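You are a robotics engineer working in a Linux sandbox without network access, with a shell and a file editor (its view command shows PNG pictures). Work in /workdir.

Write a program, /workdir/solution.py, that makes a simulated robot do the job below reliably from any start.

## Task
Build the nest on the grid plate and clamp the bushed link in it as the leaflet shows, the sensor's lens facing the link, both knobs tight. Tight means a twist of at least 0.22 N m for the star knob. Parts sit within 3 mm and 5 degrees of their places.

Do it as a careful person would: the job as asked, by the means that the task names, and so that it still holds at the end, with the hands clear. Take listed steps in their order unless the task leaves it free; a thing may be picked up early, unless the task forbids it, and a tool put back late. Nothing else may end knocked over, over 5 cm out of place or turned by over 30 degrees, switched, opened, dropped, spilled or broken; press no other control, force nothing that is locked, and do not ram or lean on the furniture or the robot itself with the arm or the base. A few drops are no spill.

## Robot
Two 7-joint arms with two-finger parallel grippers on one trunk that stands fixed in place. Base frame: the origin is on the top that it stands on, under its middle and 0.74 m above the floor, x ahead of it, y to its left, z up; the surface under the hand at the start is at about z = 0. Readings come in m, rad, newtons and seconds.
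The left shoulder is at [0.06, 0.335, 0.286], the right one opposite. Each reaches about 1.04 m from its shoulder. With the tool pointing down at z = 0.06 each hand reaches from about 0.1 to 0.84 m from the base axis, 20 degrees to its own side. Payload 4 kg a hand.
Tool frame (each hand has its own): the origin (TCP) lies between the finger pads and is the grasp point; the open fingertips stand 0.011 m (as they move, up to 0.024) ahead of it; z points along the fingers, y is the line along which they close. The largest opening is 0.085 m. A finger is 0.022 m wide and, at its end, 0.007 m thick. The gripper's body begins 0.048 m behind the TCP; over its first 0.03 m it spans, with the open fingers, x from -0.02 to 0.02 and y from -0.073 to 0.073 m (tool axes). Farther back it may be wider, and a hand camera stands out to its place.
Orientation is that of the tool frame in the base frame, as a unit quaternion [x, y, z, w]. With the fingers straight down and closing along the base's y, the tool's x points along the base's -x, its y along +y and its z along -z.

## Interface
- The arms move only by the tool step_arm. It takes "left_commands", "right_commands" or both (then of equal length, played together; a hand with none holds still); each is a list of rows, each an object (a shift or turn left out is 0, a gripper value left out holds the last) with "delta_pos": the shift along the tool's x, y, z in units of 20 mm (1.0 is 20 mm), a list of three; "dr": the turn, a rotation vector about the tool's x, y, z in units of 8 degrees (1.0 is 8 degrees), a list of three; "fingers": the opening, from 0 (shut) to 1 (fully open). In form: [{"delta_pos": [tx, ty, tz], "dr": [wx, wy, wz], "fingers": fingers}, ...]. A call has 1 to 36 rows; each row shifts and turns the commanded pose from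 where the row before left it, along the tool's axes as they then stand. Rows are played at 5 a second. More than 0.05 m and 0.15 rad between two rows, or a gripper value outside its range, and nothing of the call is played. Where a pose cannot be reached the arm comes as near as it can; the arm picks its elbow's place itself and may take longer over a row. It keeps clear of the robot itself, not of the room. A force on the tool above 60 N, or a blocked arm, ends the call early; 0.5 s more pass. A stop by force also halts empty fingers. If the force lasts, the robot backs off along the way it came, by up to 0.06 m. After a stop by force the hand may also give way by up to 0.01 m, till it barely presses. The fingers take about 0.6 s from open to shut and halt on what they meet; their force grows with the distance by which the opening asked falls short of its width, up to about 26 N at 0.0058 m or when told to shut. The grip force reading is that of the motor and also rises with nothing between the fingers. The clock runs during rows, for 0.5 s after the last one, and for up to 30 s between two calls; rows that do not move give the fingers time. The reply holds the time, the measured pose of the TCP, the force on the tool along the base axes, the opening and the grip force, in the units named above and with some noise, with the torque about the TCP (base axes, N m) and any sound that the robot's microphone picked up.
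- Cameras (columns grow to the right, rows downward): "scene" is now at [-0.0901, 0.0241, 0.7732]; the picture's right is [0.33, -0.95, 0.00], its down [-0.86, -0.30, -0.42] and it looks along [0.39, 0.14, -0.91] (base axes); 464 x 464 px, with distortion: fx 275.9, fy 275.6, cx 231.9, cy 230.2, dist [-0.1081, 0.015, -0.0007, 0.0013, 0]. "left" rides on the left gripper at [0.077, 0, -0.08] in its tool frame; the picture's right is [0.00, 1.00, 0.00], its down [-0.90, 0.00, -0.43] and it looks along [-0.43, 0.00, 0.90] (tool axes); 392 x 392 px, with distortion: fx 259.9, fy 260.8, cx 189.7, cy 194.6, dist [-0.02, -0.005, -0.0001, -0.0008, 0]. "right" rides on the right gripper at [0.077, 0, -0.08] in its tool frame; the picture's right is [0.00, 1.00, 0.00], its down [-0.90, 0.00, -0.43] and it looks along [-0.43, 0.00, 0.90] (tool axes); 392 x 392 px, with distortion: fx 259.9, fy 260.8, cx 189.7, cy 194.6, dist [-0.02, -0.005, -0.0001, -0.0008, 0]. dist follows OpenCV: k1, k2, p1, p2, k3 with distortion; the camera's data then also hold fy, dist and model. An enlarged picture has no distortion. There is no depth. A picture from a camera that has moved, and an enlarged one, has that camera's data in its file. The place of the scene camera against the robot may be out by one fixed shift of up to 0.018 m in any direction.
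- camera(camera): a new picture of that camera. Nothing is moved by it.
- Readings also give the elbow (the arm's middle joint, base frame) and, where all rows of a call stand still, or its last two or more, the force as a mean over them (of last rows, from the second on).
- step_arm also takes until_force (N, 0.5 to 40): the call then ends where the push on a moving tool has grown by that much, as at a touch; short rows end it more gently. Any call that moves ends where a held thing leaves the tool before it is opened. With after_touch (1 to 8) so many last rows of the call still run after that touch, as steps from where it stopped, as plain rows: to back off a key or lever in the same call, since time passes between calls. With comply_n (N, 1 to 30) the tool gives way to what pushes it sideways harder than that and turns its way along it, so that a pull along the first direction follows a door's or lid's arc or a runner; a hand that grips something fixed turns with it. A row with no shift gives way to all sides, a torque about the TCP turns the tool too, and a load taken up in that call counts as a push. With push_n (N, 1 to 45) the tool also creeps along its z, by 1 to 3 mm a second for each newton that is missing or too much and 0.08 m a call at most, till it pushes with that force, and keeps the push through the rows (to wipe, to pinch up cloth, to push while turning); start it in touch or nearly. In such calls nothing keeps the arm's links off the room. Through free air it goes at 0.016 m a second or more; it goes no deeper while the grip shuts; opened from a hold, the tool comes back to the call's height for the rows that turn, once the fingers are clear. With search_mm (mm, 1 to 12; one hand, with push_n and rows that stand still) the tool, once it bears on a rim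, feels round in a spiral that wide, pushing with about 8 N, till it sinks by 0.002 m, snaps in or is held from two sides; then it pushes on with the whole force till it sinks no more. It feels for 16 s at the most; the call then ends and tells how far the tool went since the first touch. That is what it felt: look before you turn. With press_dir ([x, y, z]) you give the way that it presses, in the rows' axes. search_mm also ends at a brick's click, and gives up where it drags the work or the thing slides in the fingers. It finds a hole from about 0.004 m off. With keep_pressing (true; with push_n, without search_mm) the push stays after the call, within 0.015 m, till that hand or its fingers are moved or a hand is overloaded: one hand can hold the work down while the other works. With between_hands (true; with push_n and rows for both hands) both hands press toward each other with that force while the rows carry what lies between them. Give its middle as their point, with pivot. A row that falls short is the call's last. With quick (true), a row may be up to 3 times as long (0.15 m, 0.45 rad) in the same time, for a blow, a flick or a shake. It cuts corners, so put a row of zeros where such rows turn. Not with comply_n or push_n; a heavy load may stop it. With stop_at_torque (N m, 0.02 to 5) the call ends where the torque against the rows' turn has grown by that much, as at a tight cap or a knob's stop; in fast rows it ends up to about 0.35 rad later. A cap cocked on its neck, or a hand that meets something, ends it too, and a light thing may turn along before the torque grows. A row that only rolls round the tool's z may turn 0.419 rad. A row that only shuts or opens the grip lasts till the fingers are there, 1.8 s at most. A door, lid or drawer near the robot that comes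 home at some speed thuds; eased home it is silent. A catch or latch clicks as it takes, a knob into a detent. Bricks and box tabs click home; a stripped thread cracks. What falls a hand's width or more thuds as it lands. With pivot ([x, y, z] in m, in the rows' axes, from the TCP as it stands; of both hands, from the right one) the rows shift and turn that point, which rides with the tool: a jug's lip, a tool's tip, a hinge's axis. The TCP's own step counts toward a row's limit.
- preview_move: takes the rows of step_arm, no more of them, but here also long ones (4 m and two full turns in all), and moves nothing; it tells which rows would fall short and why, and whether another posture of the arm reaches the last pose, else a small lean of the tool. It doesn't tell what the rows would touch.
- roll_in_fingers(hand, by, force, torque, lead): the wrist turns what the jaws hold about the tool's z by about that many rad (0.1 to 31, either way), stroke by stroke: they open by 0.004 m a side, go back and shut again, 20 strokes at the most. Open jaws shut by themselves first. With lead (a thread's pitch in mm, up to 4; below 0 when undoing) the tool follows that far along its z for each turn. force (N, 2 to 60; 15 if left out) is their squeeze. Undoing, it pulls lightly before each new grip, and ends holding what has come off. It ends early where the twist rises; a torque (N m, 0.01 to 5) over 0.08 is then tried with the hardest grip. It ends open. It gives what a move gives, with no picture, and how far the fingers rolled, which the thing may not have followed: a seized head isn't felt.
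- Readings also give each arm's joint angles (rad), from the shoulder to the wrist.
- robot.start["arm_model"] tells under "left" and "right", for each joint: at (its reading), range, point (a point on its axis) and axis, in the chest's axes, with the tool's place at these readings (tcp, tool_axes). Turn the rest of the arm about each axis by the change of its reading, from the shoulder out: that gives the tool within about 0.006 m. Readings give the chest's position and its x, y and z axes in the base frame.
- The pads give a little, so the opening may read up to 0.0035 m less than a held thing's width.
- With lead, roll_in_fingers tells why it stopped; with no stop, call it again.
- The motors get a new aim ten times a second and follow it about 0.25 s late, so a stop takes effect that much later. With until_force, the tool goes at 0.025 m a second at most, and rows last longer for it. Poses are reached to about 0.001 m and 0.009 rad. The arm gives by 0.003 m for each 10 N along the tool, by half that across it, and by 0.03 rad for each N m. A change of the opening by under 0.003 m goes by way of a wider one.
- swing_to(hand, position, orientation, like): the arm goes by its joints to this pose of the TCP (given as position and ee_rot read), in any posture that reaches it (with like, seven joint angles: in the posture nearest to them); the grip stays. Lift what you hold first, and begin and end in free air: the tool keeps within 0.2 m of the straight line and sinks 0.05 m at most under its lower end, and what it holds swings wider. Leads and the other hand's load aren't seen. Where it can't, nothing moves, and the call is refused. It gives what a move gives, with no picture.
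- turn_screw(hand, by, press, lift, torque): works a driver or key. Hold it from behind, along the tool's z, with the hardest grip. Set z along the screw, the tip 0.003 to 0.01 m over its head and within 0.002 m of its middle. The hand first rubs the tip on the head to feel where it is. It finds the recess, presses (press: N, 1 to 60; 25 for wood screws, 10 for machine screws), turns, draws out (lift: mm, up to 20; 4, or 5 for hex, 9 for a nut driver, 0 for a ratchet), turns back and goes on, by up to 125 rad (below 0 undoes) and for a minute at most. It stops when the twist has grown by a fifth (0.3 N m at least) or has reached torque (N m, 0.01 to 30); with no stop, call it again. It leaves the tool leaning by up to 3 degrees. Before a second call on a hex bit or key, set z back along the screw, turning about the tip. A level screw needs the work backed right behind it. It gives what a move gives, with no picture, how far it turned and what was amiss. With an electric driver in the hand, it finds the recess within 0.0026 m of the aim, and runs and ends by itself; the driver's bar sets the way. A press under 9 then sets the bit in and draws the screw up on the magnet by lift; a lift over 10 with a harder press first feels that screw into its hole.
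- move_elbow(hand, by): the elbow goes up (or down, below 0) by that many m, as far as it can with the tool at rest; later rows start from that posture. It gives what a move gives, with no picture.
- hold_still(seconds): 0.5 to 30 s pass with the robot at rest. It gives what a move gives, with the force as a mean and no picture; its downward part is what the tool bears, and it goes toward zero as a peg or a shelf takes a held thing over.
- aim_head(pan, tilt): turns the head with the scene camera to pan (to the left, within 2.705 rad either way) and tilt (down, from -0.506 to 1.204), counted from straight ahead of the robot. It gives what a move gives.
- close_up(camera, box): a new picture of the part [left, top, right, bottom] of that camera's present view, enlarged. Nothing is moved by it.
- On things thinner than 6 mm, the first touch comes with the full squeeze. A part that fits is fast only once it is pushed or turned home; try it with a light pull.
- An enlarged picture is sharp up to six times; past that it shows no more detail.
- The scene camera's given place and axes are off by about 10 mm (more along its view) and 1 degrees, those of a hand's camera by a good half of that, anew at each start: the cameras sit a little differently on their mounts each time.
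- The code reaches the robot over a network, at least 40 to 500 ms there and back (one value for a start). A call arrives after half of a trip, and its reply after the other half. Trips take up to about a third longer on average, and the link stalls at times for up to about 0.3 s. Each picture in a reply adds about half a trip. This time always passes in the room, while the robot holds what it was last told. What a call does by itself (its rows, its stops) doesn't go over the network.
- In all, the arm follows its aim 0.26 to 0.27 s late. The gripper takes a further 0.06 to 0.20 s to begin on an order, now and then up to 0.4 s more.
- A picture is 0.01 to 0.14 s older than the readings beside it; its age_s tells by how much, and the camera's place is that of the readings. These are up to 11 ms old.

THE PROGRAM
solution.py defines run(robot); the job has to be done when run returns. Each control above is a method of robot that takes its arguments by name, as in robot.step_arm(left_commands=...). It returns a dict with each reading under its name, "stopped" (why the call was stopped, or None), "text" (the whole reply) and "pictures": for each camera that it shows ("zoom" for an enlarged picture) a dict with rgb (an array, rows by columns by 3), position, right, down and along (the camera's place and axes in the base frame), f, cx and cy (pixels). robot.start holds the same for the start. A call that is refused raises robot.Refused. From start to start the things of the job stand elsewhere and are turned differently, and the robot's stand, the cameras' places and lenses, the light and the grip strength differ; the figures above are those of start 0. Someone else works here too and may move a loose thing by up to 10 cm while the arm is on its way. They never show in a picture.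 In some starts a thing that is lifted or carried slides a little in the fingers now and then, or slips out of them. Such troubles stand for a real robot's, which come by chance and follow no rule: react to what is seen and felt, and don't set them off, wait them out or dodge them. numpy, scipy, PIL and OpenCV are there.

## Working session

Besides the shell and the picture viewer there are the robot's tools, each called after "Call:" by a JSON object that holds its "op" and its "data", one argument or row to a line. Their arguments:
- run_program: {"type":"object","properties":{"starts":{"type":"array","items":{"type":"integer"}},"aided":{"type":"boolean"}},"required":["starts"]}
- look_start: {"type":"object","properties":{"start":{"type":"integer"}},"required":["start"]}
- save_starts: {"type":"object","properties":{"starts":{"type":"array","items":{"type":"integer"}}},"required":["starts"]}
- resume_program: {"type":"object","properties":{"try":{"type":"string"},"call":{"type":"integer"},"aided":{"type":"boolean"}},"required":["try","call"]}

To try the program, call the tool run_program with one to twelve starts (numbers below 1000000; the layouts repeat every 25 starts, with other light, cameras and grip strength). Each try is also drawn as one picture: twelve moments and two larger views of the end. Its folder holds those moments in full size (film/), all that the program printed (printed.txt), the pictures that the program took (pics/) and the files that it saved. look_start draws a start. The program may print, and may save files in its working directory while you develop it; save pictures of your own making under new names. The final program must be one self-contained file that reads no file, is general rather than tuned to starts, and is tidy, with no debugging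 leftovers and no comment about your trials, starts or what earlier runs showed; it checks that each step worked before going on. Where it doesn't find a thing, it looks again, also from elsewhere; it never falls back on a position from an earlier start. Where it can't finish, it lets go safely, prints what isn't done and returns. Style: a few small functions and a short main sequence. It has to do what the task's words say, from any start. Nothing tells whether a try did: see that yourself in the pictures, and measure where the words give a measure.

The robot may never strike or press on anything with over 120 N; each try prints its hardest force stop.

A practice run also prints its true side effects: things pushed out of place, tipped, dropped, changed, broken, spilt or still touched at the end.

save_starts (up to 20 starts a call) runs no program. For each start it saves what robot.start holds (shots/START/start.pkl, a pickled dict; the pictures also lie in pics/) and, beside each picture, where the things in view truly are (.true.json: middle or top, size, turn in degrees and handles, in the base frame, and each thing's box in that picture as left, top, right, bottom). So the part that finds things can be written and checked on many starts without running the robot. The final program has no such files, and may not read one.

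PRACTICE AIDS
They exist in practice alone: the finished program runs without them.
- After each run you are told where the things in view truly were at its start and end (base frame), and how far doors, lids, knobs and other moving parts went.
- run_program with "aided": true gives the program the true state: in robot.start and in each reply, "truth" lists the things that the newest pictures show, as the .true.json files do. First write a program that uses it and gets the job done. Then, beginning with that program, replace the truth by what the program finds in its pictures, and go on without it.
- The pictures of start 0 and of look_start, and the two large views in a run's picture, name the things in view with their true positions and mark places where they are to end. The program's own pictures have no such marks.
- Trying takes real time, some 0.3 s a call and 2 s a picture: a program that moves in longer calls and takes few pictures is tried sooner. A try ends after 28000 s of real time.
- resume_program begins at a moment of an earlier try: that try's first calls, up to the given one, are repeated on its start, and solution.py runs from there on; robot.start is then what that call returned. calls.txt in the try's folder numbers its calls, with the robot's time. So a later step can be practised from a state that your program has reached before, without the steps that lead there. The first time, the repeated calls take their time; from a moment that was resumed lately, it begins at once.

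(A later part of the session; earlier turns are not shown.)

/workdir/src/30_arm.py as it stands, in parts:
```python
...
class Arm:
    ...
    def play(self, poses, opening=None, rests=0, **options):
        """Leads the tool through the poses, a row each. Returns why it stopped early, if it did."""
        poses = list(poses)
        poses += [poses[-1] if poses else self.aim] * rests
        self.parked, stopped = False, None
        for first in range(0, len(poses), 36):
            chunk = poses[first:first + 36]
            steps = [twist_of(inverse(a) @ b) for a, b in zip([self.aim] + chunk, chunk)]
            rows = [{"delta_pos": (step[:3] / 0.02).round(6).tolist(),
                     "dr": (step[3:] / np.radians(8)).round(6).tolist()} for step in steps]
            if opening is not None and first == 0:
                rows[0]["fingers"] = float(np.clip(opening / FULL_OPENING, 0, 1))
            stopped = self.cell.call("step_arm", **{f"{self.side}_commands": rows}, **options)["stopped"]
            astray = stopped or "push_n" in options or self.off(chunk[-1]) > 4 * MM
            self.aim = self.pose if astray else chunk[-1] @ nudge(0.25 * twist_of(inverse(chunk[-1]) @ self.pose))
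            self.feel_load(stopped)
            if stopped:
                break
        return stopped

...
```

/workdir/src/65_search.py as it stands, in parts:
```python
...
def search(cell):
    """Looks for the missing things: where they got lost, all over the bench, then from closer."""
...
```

```bash
cd /workdir && f(){ grep -v "study\|> see_grip\|< see_grip False\|> sight\|> take\|> bring\|< bring" runs/$1/debug.txt | cut -c7-175 | sed 's/step_arm//; s/stopped in row//; s/the force on the tool changed.*/FORCE/' ; }; f 010_start1 | grep -B34 -A22 "NOTE Another go at the sensor"; echo; f 010_start3 | grep -B9 -A16 "NOTE Another go"; f 010_start7 | grep -B9 "NOTE Another go at the p"
```

```text
  448  89       #214  {} [490.6 180.2 114.6] F [0.1, -0.6, -0.1] open 21.7 None
  448  90     inhand 0.75 [ 2.7  0.1 -6.4] [-0.3 -3.  -0.2]
  448  90 < see_grip True
  455  90   travel right [0.355 0.246 0.114] off 1.5 dt 6.3 
  455  91     inhand 0.70 [ 0.7  0.  -1. ] [ 0.1 -0.   0.1]
  455  91 > press_home right 
  457  91       #218  {} [354.8 247.   92.2] F [0.2, 0.7, -1.0] open 21.7 None
  459  91       #219  {'until_force': 6} [354.8 247.   81.8] F [0.7, 0.9, 0.8] open 21.7  9 (right hand): FORCE
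  476  91       #220  {'push_n': 9, 'search_mm': 3} [355.2 250.1  79.7] F [-1.6, -5.7, 6.3] open 21.7 None
  493  91       #221  {'push_n': 9, 'search_mm': 3} [354.6 250.5  79. ] F [-0.7, -4.9, 9.2] open 21.7 None
  495  91       #222  {} [354.2 252.5  98.7] F [-0.6, 0.4, 0.8] open 21.7 None
  495  92     inhand 0.60 [ 0.6  0.2 -0.4] [-0.2 -0.4 -0.3]
  495  92     inhand 0.61 [ 5.5 -0.7 -9.1] [ 0.2  0.4 -0.7]
  495  92     inhand 0.62 [ 5.6 -0.6 -7.2] [ 0.4  3.3 -0.8]
  495  92     inhand 0.52 [  7.    0.1 -10.1] [-0.9  0.7 -0.5]
  495  92     inhand 0.62 [ 3.6 -0.6 -9.2] [ 0.4 -2.7 -0.8]
  495  92     inhand 0.64 [ 6.  -0.7 -7.7] [ 0.2  5.6 -0.4]
  495  92     inhand 0.65 [ 4.8 -0.1 -6.1] [0.1 1.1 0.1]
  495  92     inhand 0.60 [ 4.6 -0.1 -8.8] [-1.2 -2.4 -0.3]
  495  92     inhand 0.52 [ 1.3 -0.2 -1.7] [-1.   4.4 -0.2]
  498  92       #224  {} [354.5 246.6  93. ] F [0.2, -0.7, -0.6] open 21.7 None
  500  92       #225  {'until_force': 6} [354.6 246.4  93. ] F [0.0, 0.0, 0.3] open 21.7  4 (right hand): FORCE
  506  92       #226  {'push_n': 9, 'search_mm': 3} [354.2 250.   79.4] F [0.2, -0.2, 1.3] open 21.7  3 (right hand): it sank and bears again, or i
  523  92       #227  {'push_n': 9, 'search_mm': 3} [353.5 249.3  79. ] F [3.8, -5.8, 8.8] open 21.7 None
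  525  92       #228  {} [348.9 252.4  97.8] F [0.4, -0.6, -0.5] open 21.7 None
  525  93     inhand 0.73 [-0.8  0.  -2.4] [-0. -5. -0.]
  525  93 < see_grip True
  527  93       #230  {} [354.1 246.1  91.7] F [0.3, 0.6, 0.8] open 21.7 None
  529  93       #231  {'until_force': 6} [354.8 246.2  79.2] F [0.2, 3.4, 0.8] open 21.7  10 (right hand): FORCE
  546  93       #232  {'push_n': 9, 'search_mm': 3} [355.3 248.   77.9] F [0.6, 1.4, 4.9] open 21.7 None
  563  93       #233  {'push_n': 9, 'search_mm': 3} [355.3 247.7  77.1] F [-1.8, 0.5, 7.2] open 21.7 None
  565  93       #234  {} [356.6 245.7  97. ] F [0.0, -0.5, -0.4] open 21.7 None
  565  94     inhand 0.76 [ 0.  -0.  -1.7] [ 0.  -2.1  0.1]
  565  94 < see_grip True
  565  94 NOTE Another go at the sensor: the sensor would not go home
  565  94 > unload  right
  573  94   travel right [0.106 0.135 0.077] off 2.9 dt 7.8 
  573  94 > set_down  right 
  575  94       #238  {'until_force': 3} [106.4 135.9  62.4] F [0.8, 0.4, -0.1] open 21.7  6 (right hand): FORCE
  576  94       #239  {} [106.3 136.   62.3] F [0.0, 0.5, -0.4] open 30.1 None
  578  94       #240  {} [105.7 135.3 112.8] F [1.0, 0.4, 0.4] open 30.1 None
  578  94 > inspect  sensor[100.7 136.   40.2] l0 h-0
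  580  94   travel right [0.1   0.136 0.165] off 1.6 dt 1.9 dq 0.26
  588  95   travel right [0.131 0.15  0.16 ] off 1.2 dt 6.2 dq 0.28
  588  96   inspected [sensor[101.2 135.3  29.9] l0 h2]
  588  96 > search 
  588  96 > next_plan  sensor  1
  588  96 < next_plan [3.349, sensor[101.2 135.3  29.9] l0 h2, right, [2.4, , 0.0216, 0.0316], [, , 1]]
  609  96       #246  {} [101.7 135.5 118. ] F [-0.2, 0.4, -0.3] open 32.1 None
  609  96   travel right [0.101 0.135 0.118] off 0.7 dt 21.2 
  609  98     refit 0.68 sensor[101.5 135.2  29.9] l0 h0 d [ 0.2 -0.1  0. ] dh -2.0
  611  98       #249  {} [103.6 134.9  98. ] F [0.1, 0.6, -0.4] open 31.7 None
  614  98       #250  {'until_force': 5} [101.6 135.6  69.1] F [0.4, 0.0, 0.9] open 31.7 None
  615  98       #251  {} [101.7 135.7  69.3] F [-0.2, 0.4, 0.7] open 21.8 None
  617  98       #252  {} [103.3 135.9 119.2] F [0.3, 0.5, -0.4] open 21.8 None
  617  99     inhand 0.77 [0.3 0.1 0.3] [-0.3  1.4 -0. ]
  624  99   travel right [0.355 0.25  0.127] off 0.9 dt 7.4 

  834 143       #328 move_elbow {'by': 0.042748813460109114} [ 450.6 -206.6   82.3] F [-0.8, 0.3, 0.1] open 43.7 None
  834 143   travel left [ 0.45  -0.206  0.083] off 1.1 dt 6.6 
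  834 145     refit 0.55 knob[ 449.4 -206.2   11. ] l0 h31 d [-0.2 -0.   0. ] dh -0.8
  834 146     refit 0.52 knob[ 449.5 -206.2   11. ] l0 h31 d [-0.1 -0.   0. ] dh -1.0
  836 146       #332  {} [ 449.1 -205.2   62. ] F [-0.8, -0.5, -0.8] open 43.7 None
  838 146       #333  {'until_force': 5} [ 449.1 -205.    32.2] F [-0.4, 0.2, -0.5] open 43.7 None
  840 146       #334  {} [ 449.8 -205.4   32. ] F [0.4, -0.4, 0.4] open 36.0 None
  842 146       #335  {} [ 449.8 -205.4   32. ] F [0.6, -0.7, -0.6] open 44.0 None
  844 146       #336  {} [ 448.8 -204.7   82.1] F [0.3, 0.2, 0.2] open 44.0 None
  844 146 NOTE Another go at the knob: the fingers did not close on the knob
  844 146 > search 
  852 146   travel left [0.111 0.611 0.266] off 3.2 dt 8.3 dq 0.91
  857 146   travel right [ 0.478 -0.197  0.221] off 2.3 dt 4.4 dq 0.31
  858 148 > suspects  right []
  858 148 < suspects []
  858 148 > next_plan  knob  1
  858 148 < next_plan [0.3582, knob[ 449.2 -205.8   11. ] l0 h31, right, [0, , 0.0334, 0.0434], [, , 24]]
  861 148       #342  {} [ 449.6 -206.    83. ] F [1.5, 0.5, -0.4] open 43.6 None
  861 148   travel right [ 0.449 -0.206  0.083] off 0.6 dt 3.3 
  861 150     refit 0.60 knob[ 449.3 -205.8   11. ] l0 h31 d [ 0.1 -0.   0. ] dh 0.1
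  863 150       #345  {} [ 449.1 -205.4   62.4] F [0.2, 0.1, 0.7] open 43.6 None
  866 150       #346  {'until_force': 5} [ 450.3 -205.8   32. ] F [0.0, 0.3, -0.7] open 43.6 None
  867 150       #347  {} [ 450.4 -205.8   32.1] F [0.0, -0.2, 0.0] open 35.2 None
  869 150       #348  {} [ 449.1 -205.7   82.5] F [-0.3, -0.5, 0.0] open 35.2 None
  869 151     inhand 0.82 [ 0.5  0.1 -0.2] [-0.4  0.3  0.2]
  874 151   travel right [0.355 0.151 0.157] off 1.2 dt 4.8 
  276  60       #104  {} [112.9 613.2 266.7] F [0.0, -0.5, 0.0] open 34.0 None
  276  60   travel left [0.111 0.611 0.266] off 2.6 dt 7.5 dq 0.72
  284  60       #105  {} [178.4 372.5 100.2] F [0.6, -0.2, 0.6] open 34.0 None
  284  60   travel right [0.175 0.372 0.094] off 6.9 dt 7.5 
  284  62     refit 0.92 pad[168.7 374.6  19. ] l0 h0 d [-0.7 -0.5  0. ] dh 0.0
  287  62       #108  {} [173.3 370.5  72. ] F [0.4, -0.9, -0.3] open 34.0 None
  289  62       #109  {'until_force': 5} [172.9 371.2  41. ] F [0.4, 0.1, 0.3] open 34.0 None
  290  62       #110  {} [172.9 371.3  41.1] F [0.6, -0.6, -0.1] open 34.0 None
  292  62       #111  {} [172.3 372.4  90.5] F [-1.0, -0.1, 0.2] open 34.0 None
  292  62 NOTE Another go at the pad: the fingers did not close on the pad
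--
  395  74   travel left [0.421 0.489 0.081] off 2.5 dt 14.3 
  395  76     refit 0.05 post[470.6 454.8  27. ] l0 h0 d [-1.6  0.3  0. ] dh 0.0
  395  76 NOTE The post is no longer where it was.
  395  77     refit 0.71 pin[422.9 483.3  11.1] l90 h-5 d [-0.3 -0.2  0.3] dh 0.1
  400  77       #151  {} [420.6 488.1  60.5] F [-0.5, -0.8, -0.9] open 33.8 None
  402  77       #152  {'until_force': 5} [420.8 488.5  29.9] F [0.1, -0.7, -0.3] open 33.8 None
  403  77       #153  {} [420.6 488.9  29.8] F [-0.8, 0.6, 0.5] open 23.7 None
  406  77       #154  {} [421.  488.5  82.1] F [0.4, -1.2, -2.1] open 23.7 None
  406  78     inhand 0.75 [ 0.3  0.  -1.2] [-0.   1.6 -0.1]
  406  78 NOTE Another go at the pin: the pin cannot be put down as it is held
```

```bash
cd /workdir && f(){ grep -v "study\|> see_grip\|< see_grip False\|> sight\|> take\|> bring\|< bring" runs/$1/debug.txt | cut -c7-175 | sed 's/step_arm//; s/stopped in row//; s/the force on the tool changed.*/FORCE/' ; }; f 010_start7 | sed -n '/next_plan  link/,$p' | grep -v "next_plan\|travel" | head -120
```

```text
  758 117       #271  {} [  96.6 -145.8   91.1] F [-0.4, -0.2, 0.6] open 58.0 None
  760 117       #272 move_elbow {'by': 0.039593519629907314} [  96.6 -145.8   91.3] F [-0.1, -0.4, 0.0] open 58.0 None
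  762 119       #275  {} [  94.2 -145.4   70.6] F [0.3, -0.1, 0.2] open 58.0 None
  765 119       #276  {'until_force': 5} [  93.2 -146.9   41.2] F [-0.1, 0.4, 0.2] open 58.0 None
  766 119       #277  {} [  93.4 -146.    41.5] F [-0.5, -0.6, 1.0] open 48.0 None
  769 119       #278  {} [  95.  -145.    91.6] F [0.3, 0.3, -4.1] open 48.0 None
  769 120     inhand 0.67 [-0.9 -0.  -0.1] [-0.2 -0.2  0.1]
  776 121     inhand 0.67 [-0.7 -0.1 -0.3] [-0.1 -0.2  0.2]
  776 121 > press_home left 
  778 121       #282  {} [255.  150.9 121.2] F [0.7, 0.1, -4.3] open 48.0 None
  782 121       #283  {'until_force': 6} [255.7 149.9  97.5] F [1.1, -0.4, 1.0] open 48.0 None
  786 122 > misfit  link[235.4 149.9  73. ] l0 h-90  []
  786 122 NOTE A link is in its place.
  794 122       #287  {} [179.1 625.6  99.1] F [0.2, -0.8, -0.5] open 45.4 None
  794 124     refit 0.81 bush[177.7 624.7  17.2] l0 h0 d [-0.2 -0.1  0. ] dh 0.0
  796 124       #290  {} [177.9 624.3  82.3] F [0.9, 0.0, 0.6] open 45.4 None
  798 124       #291  {'until_force': 5} [176.6 623.9  51.8] F [-0.5, 0.5, 0.0] open 45.4 None
  800 124       #292  {} [177.1 624.   51.9] F [-0.3, 0.1, 0.7] open 34.8 None
  802 124       #293  {} [177.9 625.8 102.2] F [0.5, -0.5, -0.6] open 34.8 None
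  802 125     inhand 0.79 [ 0.3 -0.1 -0.4] [ 0.3 -0.2  0. ]
  809 126     inhand 0.77 [ 0.  -0.2  0.1] [ 0.3 -0.4  0. ]
  809 126 > press_home left 
  811 126       #297  {} [256.1 150.9 146.3] F [0.3, 0.6, -0.6] open 34.8 None
  812 126       #298  {'until_force': 6} [257.1 150.3 141.7] F [-0.1, -0.9, 0.8] open 34.8  4 (left hand): FORCE
  820 126       #299  {'push_n': 9, 'search_mm': 3} [257.8 151.9 116. ] F [0.2, 0.0, 0.6] open 34.8  3 (left hand): it sank and bears again, or is 
  824 127 > misfit  bush[256.7 151.6  81.4] l1 h-135  []
  824 127     refit 0.91 bush[256.9 151.3  81.2] l0 h-135 d [ 1.9  1.4 -0.9] dh -0.0
  824 127 < misfit sits askew
  834 129 > misfit  bush[256.9 151.3  81.2] l0 h-135  [, ]
  834 129     refit 0.85 bush[256.5 151.3  81.3] l0 h-135 d [ 1.5  1.4 -0.8] dh 0.0
  834 129 NOTE A bush is in its place.
  838 129       #308  {} [299.1 -93.1  74.8] F [-0.5, -0.4, 0.1] open 34.6 None
  838 131     refit 0.86 strap[296.7 -93.5   6. ] l0 h49 d [ 0.3 -0.4  0. ] dh -0.0
  840 131       #311  {} [298.2 -94.   56.1] F [0.5, 0.2, -0.2] open 34.6 None
  843 131       #312  {'until_force': 5} [296.2 -92.1  26.3] F [-0.2, -0.2, -0.1] open 34.6 None
  844 131       #313  {} [296.2 -92.1  26.6] F [-0.7, 0.9, -0.3] open 24.2 None
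  846 131       #314  {} [294.6 -94.7  77.8] F [0.3, -0.1, -2.7] open 24.2 None
  846 132     inhand 0.83 [-0.  -0.  -0.1] [-0.1 -0.2  0.1]
  850 133     inhand 0.84 [-0.  -0.  -0.1] [-0.  -0.2  0.1]
  850 133 > press_home left 
  852 133       #318  {} [303.8 199.6 131.6] F [-0.4, -0.4, -3.0] open 24.2 None
  857 133       #319  {'until_force': 6} [304.6 199.8  99.6] F [0.2, 0.2, -3.0] open 24.2 None
  860 134 > misfit  strap[305.9 199.8  79. ] l0 h90  []
  860 134     refit 0.83 strap[306.1 199.7  78.5] l0 h90 d [ 1.  -0.2  0.2] dh -0.1
  860 134 NOTE A strap is in its place.
  865 134       #323  {} [ 361.6 -291.5   76.8] F [-0.2, -0.6, -0.1] open 34.3 None
  865 136     refit 0.81 strap[ 364.4 -292.8    6. ] l0 h58 d [ 0.1 -0.  -0. ] dh 0.0
  868 136       #326  {} [ 364.9 -293.    55.7] F [0.9, 0.6, 0.1] open 34.3 None
  871 136       #327  {'until_force': 5} [ 364.9 -293.9   25. ] F [-0.5, 0.0, -0.2] open 34.3 None
  872 136       #328  {} [ 364.9 -293.8   25.3] F [-0.3, 1.3, -0.6] open 24.0 None
  874 136       #329  {} [ 365.3 -292.2   76.2] F [0.0, -0.5, -2.7] open 24.0 None
  874 137     inhand 0.90 [-0.3  0.  -0.2] [-0.3 -0.  -0. ]
  879 138     inhand 0.91 [-0.4 -0.  -0.1] [-0.1 -0.3  0. ]
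  879 138 > press_home left 
  881 138       #333  {} [304.5  99.5 127.4] F [-0.1, 0.2, -3.0] open 24.0 None
  884 138       #334  {'until_force': 6} [305.6 100.5 115.3] F [1.2, -0.2, -2.7] open 24.0  10 (left hand): FORCE
  888 138       #335  {'push_n': 9, 'search_mm': 3} [305.8  99.7  97.2] F [0.4, 0.1, -2.1] open 24.0  3 (left hand): it sank and bears again, or is
  892 139 > misfit  strap[304.8  99.9  77.9] l0 h90  []
  892 139     refit 0.84 strap[304.5  99.5  78.4] l0 h90 d [-0.4 -0.3  0.1] dh 0.1
  892 139 NOTE A strap is in its place.
  898 139       #339  {} [384.7 514.3  82.8] F [0.8, 0.4, -0.8] open 36.3 None
  898 141     refit 0.96 washer[384.7 515.   11. ] l0 h0 d [-0.1 -0.   0. ] dh 0.0
  900 141       #342  {} [384.1 515.7  62.8] F [-0.3, -0.2, 0.2] open 36.3 None
  902 141       #343  {'until_force': 5} [385.5 515.8  32.8] F [0.1, -0.6, -0.6] open 36.3 None
  904 141       #344  {} [385.6 515.8  33. ] F [-0.8, 0.0, 0.3] open 26.0 None
  906 141       #345  {} [383.8 515.   82.4] F [1.0, -0.4, 0.1] open 26.0 None
  906 142     inhand 0.89 [-0.6 -0.1  0.9] [-0.5 -0.6 -0. ]
  912 143     inhand 0.87 [-0.4 -0.1  0.7] [-0.6 -0.4 -0. ]
  912 143 > press_home left 
  914 143       #349  {} [305.8 198.9 129.6] F [0.1, 0.4, -0.3] open 26.0 None
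  917 143       #350  {'until_force': 6} [306.3 200.1 109.2] F [-0.2, -0.2, 0.2] open 26.0  13 (left hand): FORCE
  921 144 > misfit  washer[305.5 200.1  87.2] l0 h-90  []
  921 144     refit 0.90 washer[305.3 200.   87. ] l1 h-90 d [ 0.2  0.1 -0.3] dh 0.0
  921 144 NOTE A washer is in its place.
  925 144       #354  {} [384.  455.5  82.8] F [0.5, 0.9, 0.0] open 36.0 None
  925 146     refit 0.95 washer[384.7 455.2  11. ] l0 h0 d [-0.5  0.1  0. ] dh 0.0
  928 146       #357  {} [384.6 455.2  63.9] F [-0.7, -0.5, -0.5] open 36.0 None
  930 146       #358  {'until_force': 5} [384.6 455.7  33.4] F [0.6, -0.2, 0.0] open 36.0 None
  932 146       #359  {} [383.9 455.1  34. ] F [-1.0, -0.7, 0.1] open 26.2 None
  934 146       #360  {} [386.1 454.2  82.4] F [-0.3, -0.4, -1.4] open 26.2 None
  934 147     inhand 0.84 [-1.1 -0.1  0.6] [ 0.2 -0.9  0. ]
  939 148     inhand 0.83 [-0.7 -0.1  0.1] [ 0.2 -0.5  0. ]
  939 148 > press_home left 
  941 148       #364  {} [304.9  99.3 129.1] F [0.1, 0.4, -1.0] open 26.2 None
  944 148       #365  {'until_force': 6} [304.8  99.6 115.9] F [-0.3, 0.1, 0.7] open 26.2  9 (left hand): FORCE
  948 148       #366  {'push_n': 9, 'search_mm': 3} [306.3 100.5 109.7] F [-0.3, -0.2, 0.3] open 26.2  3 (left hand): it sank and bears again, or i
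  952 149 > misfit  washer[306.3 100.3  86.7] l1 h-90  []
  952 149     refit 0.92 washer[305.3 100.3  86.9] l1 h-90 d [ 0.3  0.5 -0.4] dh 0.0
  952 149 NOTE A washer is in its place.
  955 149       #370  {} [432.7 -59.   82.3] F [0.9, 0.5, 0.2] open 43.3 None
  955 151     refit 0.68 knob[429.7 -58.4  11. ] l0 h8 d [0.1 0.3 0. ] dh -0.7
  958 151       #373  {} [429.9 -60.1  62.2] F [-0.3, -0.2, -0.7] open 43.3 None
  960 151       #374  {'until_force': 5} [429.3 -58.5  33.1] F [0.6, -0.1, 0.0] open 43.3 None
  962 151       #375  {} [429.3 -58.7  33.3] F [-0.5, -0.4, -0.3] open 34.6 None
  964 151       #376  {} [428.3 -58.6  82.3] F [0.1, 0.6, -1.0] open 0.0  7 (left hand): the held thing left the tool; the commanded pose is now th
  964 151 NOTE Another go at the knob: the knob slipped out of the fingers
  964 151 > search 
  968 153 > suspects  left []
  968 153 < suspects []
  973 153       #381  {} [ 263.1 -206.    83.3] F [0.1, 0.9, 0.4] open 44.0 None
  973 155     refit 0.63 knob[ 264.1 -206.8   11. ] l0 h48 d [ 0.4 -0.3  0. ] dh 0.3
  973 156     refit 0.65 knob[ 264.2 -206.8   11. ] l0 h48 d [0. 0. 0.] dh 0.1
  976 156       #385  {} [ 263.  -206.1   62.8] F [0.2, 0.7, 0.2] open 44.0 None
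  978 156       #386  {'until_force': 5} [ 263.5 -206.7   32.4] F [-0.2, 0.6, -0.1] open 44.0 None
  980 156       #387  {} [ 263.4 -206.8   32.7] F [0.2, 1.6, 0.4] open 34.6 None
  982 156       #388  {} [ 263.9 -207.2   81.3] F [-0.2, -0.6, -0.1] open 34.6 None
  982 157     inhand 0.85 [ 0.   0.  -0.4] [-0.2  0.2  0.2]
  987 158     inhand 0.86 [ 0.4 -0.  -0.8] [-0.2  0.8  0.3]
  987 158 > press_home left 
  989 158       #392  {} [304.3 199.7 136.9] F [1.2, 0.7, -0.4] open 34.6 None
  991 158       #393  {'until_force': 6} [304.8 200.  130.5] F [-0.4, 1.1, 0.8] open 34.5  5 (left hand): FORCE
  991 158 > tighten left 
 1058 158       #394 roll_in_fingers {'by': 20, 'force': 20, 'torque': 0.35, 'lead': 1.25} [304.7 200.2 127.3] F [0.1, 0.1, 0.0] open 51.6 None
 1120 158       #395 roll_in_fingers {'by': 20, 'force': 20, 'torque': 0.35, 'lead': 1.25} [305.1 199.7 126.3] F [-0.2, -0.5, -0.8] open 50.5 None
 1176 158       #396 roll_in_fingers {'by': 20, 'force': 20, 'torque': 0.35, 'lead': 1.25} [305.3 200.4 124.3] F [0.1, 0.7, -0.7] open 51.1 the twist at the wrist rose t
 1177 158       #397  {} [305.3 200.4 124.2] F [-0.3, -0.1, 0.2] open 51.1 None
 1179 158       #398  {} [306.  200.4 174.5] F [0.1, 0.3, 0.6] open 51.1 None
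 1179 158 < tighten True
 1179 159 > misfit  knob[305.1 199.9 102.6] l0 h90  []
 1179 159     refit 0.60 knob[304.1 199.5 102.7] l2 h102 d [-1.  -0.4  1.4] dh 12.3
```

```bash
cd /workdir && for s in 0 1 2 3 6 7 8 13; do echo == $s; python3 - <<E
import re
L=open('runs/010_start$s/debug.txt').read().split('\n'); kind=''
for i,l in enumerate(L):
    if '> next_plan' in l: kind=l.split()[5]
    if '> see_grip' in l:
        m=re.search(r'inhand ([\d.]+) \[(.*?)\] \[(.*?)\]',L[i+1])
        if m:
            d=list(map(float,m.group(2).split())); r=list(map(float,m.group(3).split()))
            if max(map(abs,d))>1.6 or max(map(abs,r[:2]))>2 or float(m.group(1))<.62: 
                j=next(k for k in range(i,len(L)) if '< see_grip' in L[k] or 'NOTE' in L[k]); print(kind,L[i+1][6:],L[j][-5:],j-i-2)
E
done; grep "post" runs/010_start7/debug.txt | grep "study\|inspect" | grep "post\[" | cut -c1-420
```

```text
== 0
sensor   428  82     inhand 0.73 [ 3.3 -0.2 -7.5] [-0.7 -2.9 -0. ]  True 0
sensor   473  84     inhand 0.62 [-2.2 -0.1  3.1] [-0.5 -1.9 -0.6]  True 0
== 1
sensor   448  90     inhand 0.75 [ 2.7  0.1 -6.4] [-0.3 -3.  -0.2]  True 0
sensor   495  92     inhand 0.60 [ 0.6  0.2 -0.4] [-0.2 -0.4 -0.3] False 8
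sensor   525  93     inhand 0.73 [-0.8  0.  -2.4] [-0. -5. -0.]  True 0
sensor   565  94     inhand 0.76 [ 0.  -0.  -1.7] [ 0.  -2.1  0.1]  True 0
link   672 106     inhand 0.62 [-0.2 -0.1  6.3] [ 0.9 -1.1 -0. ]  True 0
== 2
pad   134  44     inhand 0.94 [-0.1  0.1  2.2] [-0.4 -0.2  0. ]  True 0
post   312  71     inhand 0.55 [-0.4  0.3  0.4] [ 0.4  0.6 -0.1] False 8
post   321  72     inhand 0.57 [-0.5  0.3  0.8] [ 0.3  0.  -0.1] False 8
post   419  95     inhand 0.49 [ 0.9  0.  -0.7] [ 0.2 -0.4 -0.1] False 8
post   426  96     inhand 0.59 [ 0.4  0.1 -0. ] [ 0.3 -0.7 -0.2] False 8
link   491 105     inhand 0.58 [-0.6  0.3  0.4] [-0.4 -0.6 -0.2]  True 8
link   499 106     inhand 0.60 [ 0.  -0.   0.5] [0.  1.1 0. ] False 0
strap   618 125     inhand 0.89 [-0.1  0.   3. ] [-0.  -0.   0.1]  True 0
== 3
sensor   443 104     inhand 0.78 [ 1.2  0.1 -1.3] [ 0.3 -2.1 -0.1] False 0
sensor   446 105     inhand 0.75 [ 1.2 -0.  -1.4] [ 0.2 -2.3 -0. ] False 0
== 6
sensor   967 161     inhand 0.53 [ 3.2 -0.4 -5.4] [-0.3 -3.6 -0.1]  True 8
sensor  1043 168     inhand 0.57 [ 1.9 -0.4 -5.3] [-0.3 -4.1  0.5]  True 8
== 7
pin   535  95     inhand 0.61 [-0.3 -0.   0.9] [ 0.3  0.6 -0.4] False 0
post   592 106     inhand 0.72 [-1.1 -0.1  2.4] [-0.3  2.8  0. ] False 0
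sensor   652 110     inhand 0.58 [-0.2  0.7  3.1] [ 1.4 -4.6 -3. ]  True 8
== 8
post   463  93     inhand 0.61 [-0.5 -0.  -0.1] [ 0.8  0.  -0. ] False 0
sensor   514  98     inhand 0.20 [-1.7  0.3 -0.4] [ 0.4 -0.2 -0.8]  True 8
sensor   587 103     inhand 0.74 [-0.3 -0.1  0.9] [ 0.4 -3.   0.2]  True 0
== 13
link   827 120     inhand 0.66 [-1.5  0.1  0.8] [-0.1 -3.8  0.1]  True 0
  159    76  31 study scene [board[275.6 445.3  11. ] l0 h90, stand[384.1 485.    5.2] l0 h90, washer[385.6 455.   11. ] l0 h0, pad[486.  463.3  19. ] l0 h0, washer[385.8 515.1  11. ] l0 h0, pad[560.7 487.3  19. ] l0 h0, pin[427.7 360.9  30. ] l0 h0, post[431.5 431.   27. ] l0 h0, post[472.1 454.4  27. ] l0 h0] ['link', 'strap', 'bush', 'knob', 'sensor', 'pin', 'pad']
  856   455  87 study left [post[410.6 197.6  27. ] l0 h0] []
  856   455  87 > inspect  post[641.4 385.6  17.7] l110 h91
```

```bash
cd /workdir && ls && cat mk.sh && wc -l src/*.py dev/*.py && cat dev/ed.py && cat src/00_head.py src/10_shapes.py src/15_parts.py src/16_seats.py
```

```text
__pycache__
cal0.py
dev
lay.py
mk.sh
mont.py
pics
runs
shots
showlog.py
solution.py
src
start0
v
#!/bin/bash
cd /workdir
if [ -z "$1" ]; then cat src/[0-9]*.py > solution.py; else cat src/[0-9]*.py dev/rec.py dev/$1.py > solution.py; fi
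python3 -m py_compile solution.py; date
    81 src/00_head.py
   102 src/10_shapes.py
   126 src/15_parts.py
    21 src/16_seats.py
   223 src/20_view.py
   386 src/30_arm.py
    61 src/40_cell.py
    59 src/50_room.py
   132 src/55_calib.py
   183 src/60_find.py
   154 src/65_search.py
   212 src/70_plan.py
   216 src/80_steps.py
    16 src/90_main.py
    22 dev/c1.py
     7 dev/ed.py
    13 dev/load.py
    27 dev/lv.py
    40 dev/lw.py
    17 dev/m10.py
    17 dev/m2.py
    27 dev/m3.py
    39 dev/m4.py
    17 dev/m5.py
    14 dev/m6.py
    18 dev/m7.py
    21 dev/m8.py
    42 dev/m9.py
    19 dev/meas.py
    56 dev/rec.py
    13 dev/t1.py
    14 dev/t10.py
    19 dev/t11.py
    12 dev/t12.py
    20 dev/t13.py
    10 dev/t14.py
    16 dev/t15.py
    14 dev/t2.py
    17 dev/t3.py
    14 dev/t4.py
    14 dev/t5.py
    21 dev/t6.py
    23 dev/t7.py
    13 dev/t8.py
    25 dev/t9.py
    23 dev/truth.py
    31 dev/x1.py
    22 dev/x2.py
    87 dev/x3.py
    20 dev/x4.py
    14 dev/x5.py
    32 dev/x6.py
    23 dev/x7.py
    42 dev/x_lib.py
  2907 total

def sub(p,old,new,cnt=1):
    p='/workdir/src/'+p if '/' not in p else p
    s=open(p).read(); assert old in s,(p,old); open(p,'w').write(s.replace(old,new,cnt))
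def cut(p,a,b,new):
    p='/workdir/src/'+p if '/' not in p else p
    s=open(p).read(); i=s.index(a); j=s.index(b,i) if b else len(s); open(p,'w').write(s[:i]+new+s[j:])
"""Builds the nest for link C-52 on the grid plate and clamps the bushed link in it.

The plate's holes calibrate the cameras. Every part is found by fitting the outline of its
solid model to the pictures, gripped in a pose that is checked for reach and clearance, seen
again in the fingers, felt home and then looked at in its place.
Lengths are in metres and poses are 4x4 matrices in the base frame, unless said otherwise.
"""
from collections import namedtuple
from functools import cache, cached_property, reduce

import cv2
import numpy as np
from scipy import ndimage
from scipy.optimize import least_squares
from scipy.spatial.transform import Rotation

MM = 0.001
UP = np.array([0.0, 0.0, 1.0])


class Trouble(Exception):
    """A step did not work out."""


# ---------------------------------------------------------------- poses

def shift(x=0.0, y=0.0, z=0.0):
    pose = np.eye(4)
    pose[:3, 3] = x, y, z
    return pose


def turn(axis, degrees):
    pose = np.eye(4)
    pose[:3, :3] = Rotation.from_euler(axis, degrees, degrees=True).as_matrix()
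    return pose


def nudge(twist):
    """The pose made of a shift (first three numbers) and a rotation vector (last three)."""
    pose = shift(*twist[:3])
    pose[:3, :3] = cv2.Rodrigues(np.array(twist[3:6], float))[0]
    return pose


def twist_of(pose):
    return np.r_[pose[:3, 3], Rotation.from_matrix(pose[:3, :3]).as_rotvec()]


def inverse(pose):
    return np.linalg.inv(pose)


def place(pose, points):
    return points @ pose[:3, :3].T + pose[:3, 3]


def local(pose, points):
    return (points - pose[:3, 3]) @ pose[:3, :3]


def unit(vectors):
    return vectors / (np.linalg.norm(vectors, axis=-1, keepdims=True) + 1e-12)


def ramp(values, low, high):
    return np.clip((values - low) / (high - low), 0, 1)


def heading(pose):
    return np.degrees(np.arctan2(pose[1, 0], pose[0, 0]))


def lean(pose):
    """Degrees between the pose's z axis and the vertical."""
    return np.degrees(np.arccos(np.clip(pose[2, 2], -1, 1)))


def apart(a, b):
    return np.linalg.norm(a[:3, 3] - b[:3, 3])


# ---------------------------------------------------------------- solid models

def ring(radius, z, x=0.0, y=0.0, lobes=0.0):
    """Points and tangents round a level circle, or round a six-lobed star (in mm)."""
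    a = np.linspace(0, 2 * np.pi, int(np.clip(radius * 3, 16, 60)), endpoint=False)
    curve = lambda t: np.stack([x + (radius + lobes * np.cos(6 * t)) * np.cos(t),
                                y + (radius + lobes * np.cos(6 * t)) * np.sin(t), z + 0 * t], 1)
    return np.c_[curve(a) * MM, unit(curve(a + 1e-3) - curve(a))]


def line(a, b):
    """Points and tangents along a straight edge (in mm)."""
    a, b = np.array(a, float), np.array(b, float)
    count = int(np.clip(np.linalg.norm(b - a) / 2.5, 2, 24))
    points = a + (np.arange(count)[:, None] + 0.5) / count * (b - a)
    return np.c_[points * MM, np.tile(unit(b - a), (count, 1))]


def loop(*corners):
    return np.vstack([line(a, b) for a, b in zip(corners, corners[1:] + corners[:1])])


def box_edges(x0, x1, y0, y1, z0, z1):
    corners = (x0, y0), (x1, y0), (x1, y1), (x0, y1)
    return np.vstack([loop(*[(x, y, z) for x, y in corners]) for z in (z0, z1)]
                     + [line((x, y, z0), (x, y, z1)) for x, y in corners])


class Shape:
    """Upright cones (x, y, z0, z1, r0, r1), boxes (x0, x1, y0, y1, z0, z1) and edges, in mm."""

    def __init__(self, cones=(), boxes=(), edges=(), shank=0):
        self.shank = shank * MM
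        self.cones = np.array(cones, float).reshape(-1, 6) * MM
        self.boxes = np.array(boxes, float).reshape(-1, 6) * MM
        self.edges = np.vstack(edges) if edges else np.zeros((0, 6))
        bounds = [(x - max(r), x + max(r), y - max(r), y + max(r), z0, z1)
                  for x, y, z0, z1, *r in self.cones] + list(self.boxes)
        low, high = np.min(bounds, 0)[::2], np.max(bounds, 0)[1::2]
        self.middle, self.size = (low + high) / 2, high - low
        self.radius = np.linalg.norm(self.size) / 2

    def scatter(self, count, shallowest, deepest):
        """Points spread through the shape, between two depths under its surface."""
        points = self.middle + self.size * (np.random.default_rng(0).random((count, 3)) - 0.5)
        depths = -self.distance(points)
        return points[(depths > shallowest) & (depths < deepest)]

    @cached_property
    def core(self):
        points = self.scatter(1500, MM, np.inf)
        return points[points[:, 2] > self.shank][:40]

    def distance(self, points):
        """Signed distance from points in the shape's frame to its surface."""
        x, y, z = np.ascontiguousarray(np.moveaxis(points, -1, 0))
        nearest = np.full(x.shape, np.inf)
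        sides = []
        for cx, cy, z0, z1, r0, r1 in self.cones:
            radius = r0 if r0 == r1 else np.interp(z, (z0, z1), (r0, r1))
            sides.append([np.sqrt((x - cx) ** 2 + (y - cy) ** 2) - radius, np.maximum(z0 - z, z - z1)])
        for x0, x1, y0, y1, z0, z1 in self.boxes:
            sides.append([np.maximum(x0 - x, x - x1), np.maximum(y0 - y, y - y1),
                          np.maximum(z0 - z, z - z1)])
        for gaps in sides:
            outside = np.sqrt(sum(np.maximum(gap, 0) ** 2 for gap in gaps))
            nearest = np.minimum(nearest, outside + np.minimum(reduce(np.maximum, gaps), 0))
        return nearest

    def hides(self, points, eye, depth=0.4 * MM):
        """Which points' lines to the eye pass that deep through the shape (all in its frame)."""
        way = eye - points + 1e-9
        start = 1.5 * MM / np.linalg.norm(way, axis=1)
        hidden = np.zeros(len(points), bool)
        for box in self.boxes:
            low, high = (box[::2] + depth - points) / way, (box[1::2] - depth - points) / way
            hidden |= (np.maximum(np.minimum(low, high).max(1), start) < np.minimum(np.maximum(low, high).min(1), 1))
        for x, y, z0, z1, r0, r1 in self.cones:
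            low, high = (z0 + depth - points[:, 2]) / way[:, 2], (z1 - depth - points[:, 2]) / way[:, 2]
            enter, leave = np.maximum(np.minimum(low, high), start), np.minimum(np.maximum(low, high), 1)
            dx, dy = points[:, 0] - x, points[:, 1] - y
            closest = np.clip(-(dx * way[:, 0] + dy * way[:, 1]) / (way[:, 0] ** 2 + way[:, 1] ** 2), enter, leave)
            for t in [closest] if r0 == r1 else [closest, enter, leave]:
                radius = r0 + (r1 - r0) * (points[:, 2] + t * way[:, 2] - z0) / (z1 - z0) - depth
                hidden |= (enter < leave) & ((dx + t * way[:, 0]) ** 2 + (dy + t * way[:, 1]) ** 2 < radius ** 2)
        return hidden

    def outline(self, eye):
        """Points and tangents of the edges and rims that the eye sees."""
        edges = [self.edges]
        for x, y, z0, z1, r0, r1 in self.cones / MM:
            if z1 - z0 > 4:
                dx, dy, dz = eye / MM - (x, y, z0)
                cosine = (r0 + (r1 - r0) * dz / (z1 - z0)) / (np.hypot(dx, dy) + 1e-9)
                for side in (-1, 1) if abs(cosine) < 1 else ():
                    a = np.arctan2(dy, dx) + side * np.arccos(cosine)
                    edges.append(line(*[(x + r * np.cos(a), y + r * np.sin(a), z)
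                                        for r, z in ((r0, z0), (r1, z1))]))
        edges = np.vstack(edges)
        return edges[~self.hides(edges[:, :3], eye)]


# ---------------------------------------------------------------- the kit (mm, z up from the foot)

def peg(cones, edges, boxes=()):
    """A part that stands on a shank which fits the plate's holes."""
    return Shape([(0, 0, 0, 14, 5.8, 5.8)] + cones, boxes, [ring(5.6, 0.5)] + edges, shank=14)


def link_shape():
    eyes = [ring(r, z, x) for x in (-100, 100) for r, z in ((17, 16), (7.1, 16), (17, 0))]
    arms = [line((24 * s, 14 * t, z), (84 * s, 10.8 * t, z))
            for s in (-1, 1) for t in (-1, 1) for z in (0, 14.7)]
    tab = [line((11.7 * s, -24, z), (11.7 * s, -55, z)) for s in (-1, 1) for z in (0, 15)]
    return Shape([(0, 0, 0, 34, 24, 24), (100, 0, 0, 16, 17, 17), (-100, 0, 0, 16, 17, 17)],
                 [(-85, 85, -11, 11, 0, 15), (-11.7, 11.7, -63, 0, 0, 15)],
                 [ring(24, 34), ring(14.4, 34), ring(24, 0), line((-5, -63, 15), (5, -63, 15))]
                 + eyes + arms + tab)


def sensor_shape():
    """The lens looks along -y."""
    lens = [(5.2 * np.cos(a), -11.7, 46 + 5.2 * np.sin(a)) for a in np.arange(8) * np.pi / 4]
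    return peg([], [box_edges(-10.7, 10.7, -9.8, 9.8, 14.3, 59.6), loop(*lens),
                    loop((-6.8, -10.1, 33), (6.8, -10.1, 33), (6.8, -10.1, 54), (-6.8, -10.1, 54)),
                    loop((-6.9, -9.6, 60), (6.9, -9.6, 60), (6.9, -3.7, 60), (-6.9, -3.7, 60))],
               [(-10.8, 10.8, -9.9, 9.9, 14, 59.8)])


# Points and normals on the sensor's dark window, and on the dark patch on top at that side.
SENSOR_MARKS = np.array([(x * MM, -10.2 * MM, z * MM, 0, -1, 0) for x in (-4, 0, 4) for z in (36, 43, 50)]
                        + [(x * MM, y * MM, 60.2 * MM, 0, 0, 1) for x in (-3, 0, 3) for y in (-7.6, -6.6, -5.6)])

GRID = [(x, y) for x in (-75, -25, 25, 75) for y in (-100, -50, 0, 50, 100)]
STUDS = [(25, 50), (25, -50)]
HOLES = [spot for spot in GRID if spot not in STUDS]
BOARD_HOLES = [(x, y) for x in (-81, -27, 27, 81) for y in (-29, 29)]
PLATE_TOP = 32 * MM

SHAPES = {
    "pad": peg([(0, 0, 14, 35, 11.9, 11.9), (0, 0, 35, 38, 11.9, 8.5)], [ring(8.5, 38), ring(11.9, 14.3)]),
    "pin": peg([(0, 0, 14, 35.5, 11.9, 11.9), (0, 0, 35.5, 51.8, 6.6, 6.6), (0, 0, 51.8, 60, 6.6, 2.9)],
               [ring(11.3, 35.5), ring(11.8, 13.8), ring(2.9, 60)]),
    "post": peg([(0, 0, 14, 53.2, 10, 10), (0, 0, 53.2, 54, 10, 9.3)],
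                [ring(9.3, 54), ring(10, 53.2), ring(9.9, 13.9)]),
    "sensor": sensor_shape(),
    "link": link_shape(),
    "bush": Shape([(0, 0, 0, 25.5, 14.1, 14.1), (0, 0, 25.5, 34.5, 17.9, 17.9)], (),
                  [ring(17.9, 33.3), ring(17.8, 25.5), ring(14.1, 1.8), ring(7.3, 35.1), ring(5.2, 35.1)]),
    "strap": Shape((), [(-11.9, 11.9, -61.3, 61.3, 0, 12)], [box_edges(-11.9, 11.9, -61.3, 61.3, 0, 12), ring(5, 12)]),
    "washer": Shape([(0, 0, 0, 6, 13, 13)], (), [ring(13, 6), ring(4.5, 6), ring(13, 0)]),
    "knob": Shape([(0, 0, 0, 9, 9, 9)] + [(0, 0, z, z + 3.25, 15.8, 15.8) for z in (9, 12.25, 15.5, 18.75)], (),
                  [ring(16.7, 22, lobes=1.2), ring(4.3, 22), ring(17.2, 9.4, lobes=1.2), ring(9, 0), ring(4, 0)]),
    "stand": Shape([(x, 0, z, z + 2.5, r, r) for x in (-30, 30) for z, r in ((3, 7.5), (5.4, 7.5), (8, 3.3))],
                   [(-50, 50, -16, 16, 0, 3)], [loop((-50, -16, 3), (50, -16, 3), (50, 16, 3), (-50, 16, 3))]),
    "board": Shape((), [(-108, 108, -56, 56, 0, 22)],
                   [box_edges(-108, 108, -56, 56, 0, 22)] + [ring(6, 22, x, y) for x, y in BOARD_HOLES]),
    "plate": Shape([(x, y, 0, 68, 4, 4) for x, y in STUDS] + [(x, y, 0, 4, 8, 8) for x, y in STUDS],
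                   [(-105, 105, -130, 130, -32, 0), (-100, 100, -150, 150, -32, -18)],
                   [ring(8.8, 0, x, y) for x, y in HOLES]
                   + [loop((-105, -130, 0), (105, -130, 0), (105, 130, 0), (-105, 130, 0))]),
    "stud": Shape([(0, 0, 0, 68, 4, 4)]),
    "leaflet": Shape((), [(-2, 2, -210, 210, 0, 305)],
                     [loop((-2, -210, 0), (-2, 210, 0), (-2, 210, 305), (-2, -210, 305))]),
    "slab": Shape((), [(0, 2000, -2000, 2000, -2000, 2000)]),
    "mast": Shape([(0, 0, 0, 140, 52, 52)], [(-60, 78, -24, 24, 70, 135)]),
    "pole": Shape([(0, 0, 0, 750, 24, 24)]),
    "shoulder": Shape([(0, 0, 0, 335, 50, 50)]),
}
LEAFLET_LEAN = 30
LEAFLET_DEPTH = 0.2


# What is loose on the bench: how many, their paint, and the turn that leaves them as they are.
Kind = namedtuple("Kind", "count tint period")
KINDS = {"board": Kind(1, "blue", 180), "stand": Kind(1, "blue", 180), "link": Kind(1, "pale", 360),
         "strap": Kind(2, "black", 180), "bush": Kind(1, "orange", 0), "knob": Kind(2, "yellow", 60),
         "sensor": Kind(1, "yellow", 360), "pin": Kind(2, "yellow", 0), "pad": Kind(3, "black", 0),
         "washer": Kind(2, "pale", 0), "post": Kind(2, "pale", 0)}


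class Thing:
    def __init__(self, kind, pose, upright=True, shape=None):
        self.kind, self.pose, self.shape = kind, pose, shape or SHAPES[kind]
        self.upright = upright      # it stands the right way up on a known level
        self.placed = False         # it sits in its seat
        self.sharpness = 0.0        # pixels per metre in the picture that gave its pose

    @property
    def middle(self):
        return place(self.pose, self.shape.middle)

    def hides(self, points, eye, depth=0.0):
        hidden, way = np.zeros(len(points), bool), eye - points
        along = np.clip(np.sum((self.middle - points) * way, 1) / np.sum(way ** 2, 1), 0, 1)
        near = np.sum((points + along[:, None] * way - self.middle) ** 2, 1) < (self.shape.radius - depth) ** 2
        if near.any():
            hidden[near] = self.shape.hides(local(self.pose, points[near]), local(self.pose, eye), depth)
        return hidden


def squared(kind, pose):
    """The plainest form of a pose: face up if both faces are alike, y level if the part is round."""
    if kind in ("washer", "strap") and pose[2, 2] < 0:
        pose = pose @ shift(z=SHAPES[kind].size[2]) @ turn("y", 180)
    if not KINDS[kind].period and lean(pose) > 5:
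        pose = pose @ turn("z", np.degrees(np.arctan2(pose[2, 1], pose[2, 0])))
    return pose


def clearance(balls, things, far=0.045):
    """The gaps (sets, things) between each set of balls (sets, n, 4: middle, radius) and each thing."""
    points, radii = balls[..., :3].reshape(-1, 3), balls[..., 3].ravel()
    lengths, gaps = np.sum(points ** 2, 1), np.full((len(things), len(points)), far)
    for gap, thing in zip(gaps, things):
        middle = thing.middle
        near = np.flatnonzero(lengths - 2 * points @ middle + middle @ middle < (thing.shape.radius + far + radii) ** 2)
        if len(near):
            gap[near] = np.minimum(thing.shape.distance(local(thing.pose, points[near])) - radii[near], far)
    return gaps.reshape(len(things), len(balls), -1).min(-1).T


def carried(balls, poses):
    """The balls moved by each of the poses."""
    middles = balls[:, :3] @ poses[:, :3, :3].transpose(0, 2, 1) + poses[:, None, :3, 3]
    return np.concatenate([middles, np.broadcast_to(balls[:, 3:], middles.shape[:2] + (1,))], -1)



def seat(x, y, z, yaw=0):
    return shift(x * MM, y * MM, z * MM) @ turn("z", yaw)


# The leaflet's steps in their order: each part's pose on the plate, whose x points to the leaflet.
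SEATS = ([("pad", seat(x, y, -14)) for x, y in ((-25, -50), (-25, 50), (-75, 0))]
         + [("pin", seat(-25, y, -14)) for y in (-100, 100)]
         + [("post", seat(75, y, -14)) for y in (-50, 50)]
         + [("sensor", seat(25, 100, -14, -90)), ("link", seat(-25, 0, 24, -90)), ("bush", seat(-25, 0, 32.5))]
         + [("strap", seat(x, y, 40, 90)) for x, y in STUDS]
         + [("washer", seat(x, y, 52)) for x, y in STUDS]
         + [("knob", seat(x, y, 58)) for x, y in STUDS])
# How far above its seat each part begins to enter it.
ENTRY = {"pad": 14 * MM, "pin": 14 * MM, "post": 14 * MM, "sensor": 14 * MM, "link": 22 * MM,
         "bush": 25.5 * MM, "strap": 28 * MM, "washer": 16 * MM, "knob": 10 * MM}
THREAD = 7.5 * MM       # how far a knob screws down
THREAD_PITCH = 1.25     # mm
KNOB_TORQUE = 0.35      # N m
```

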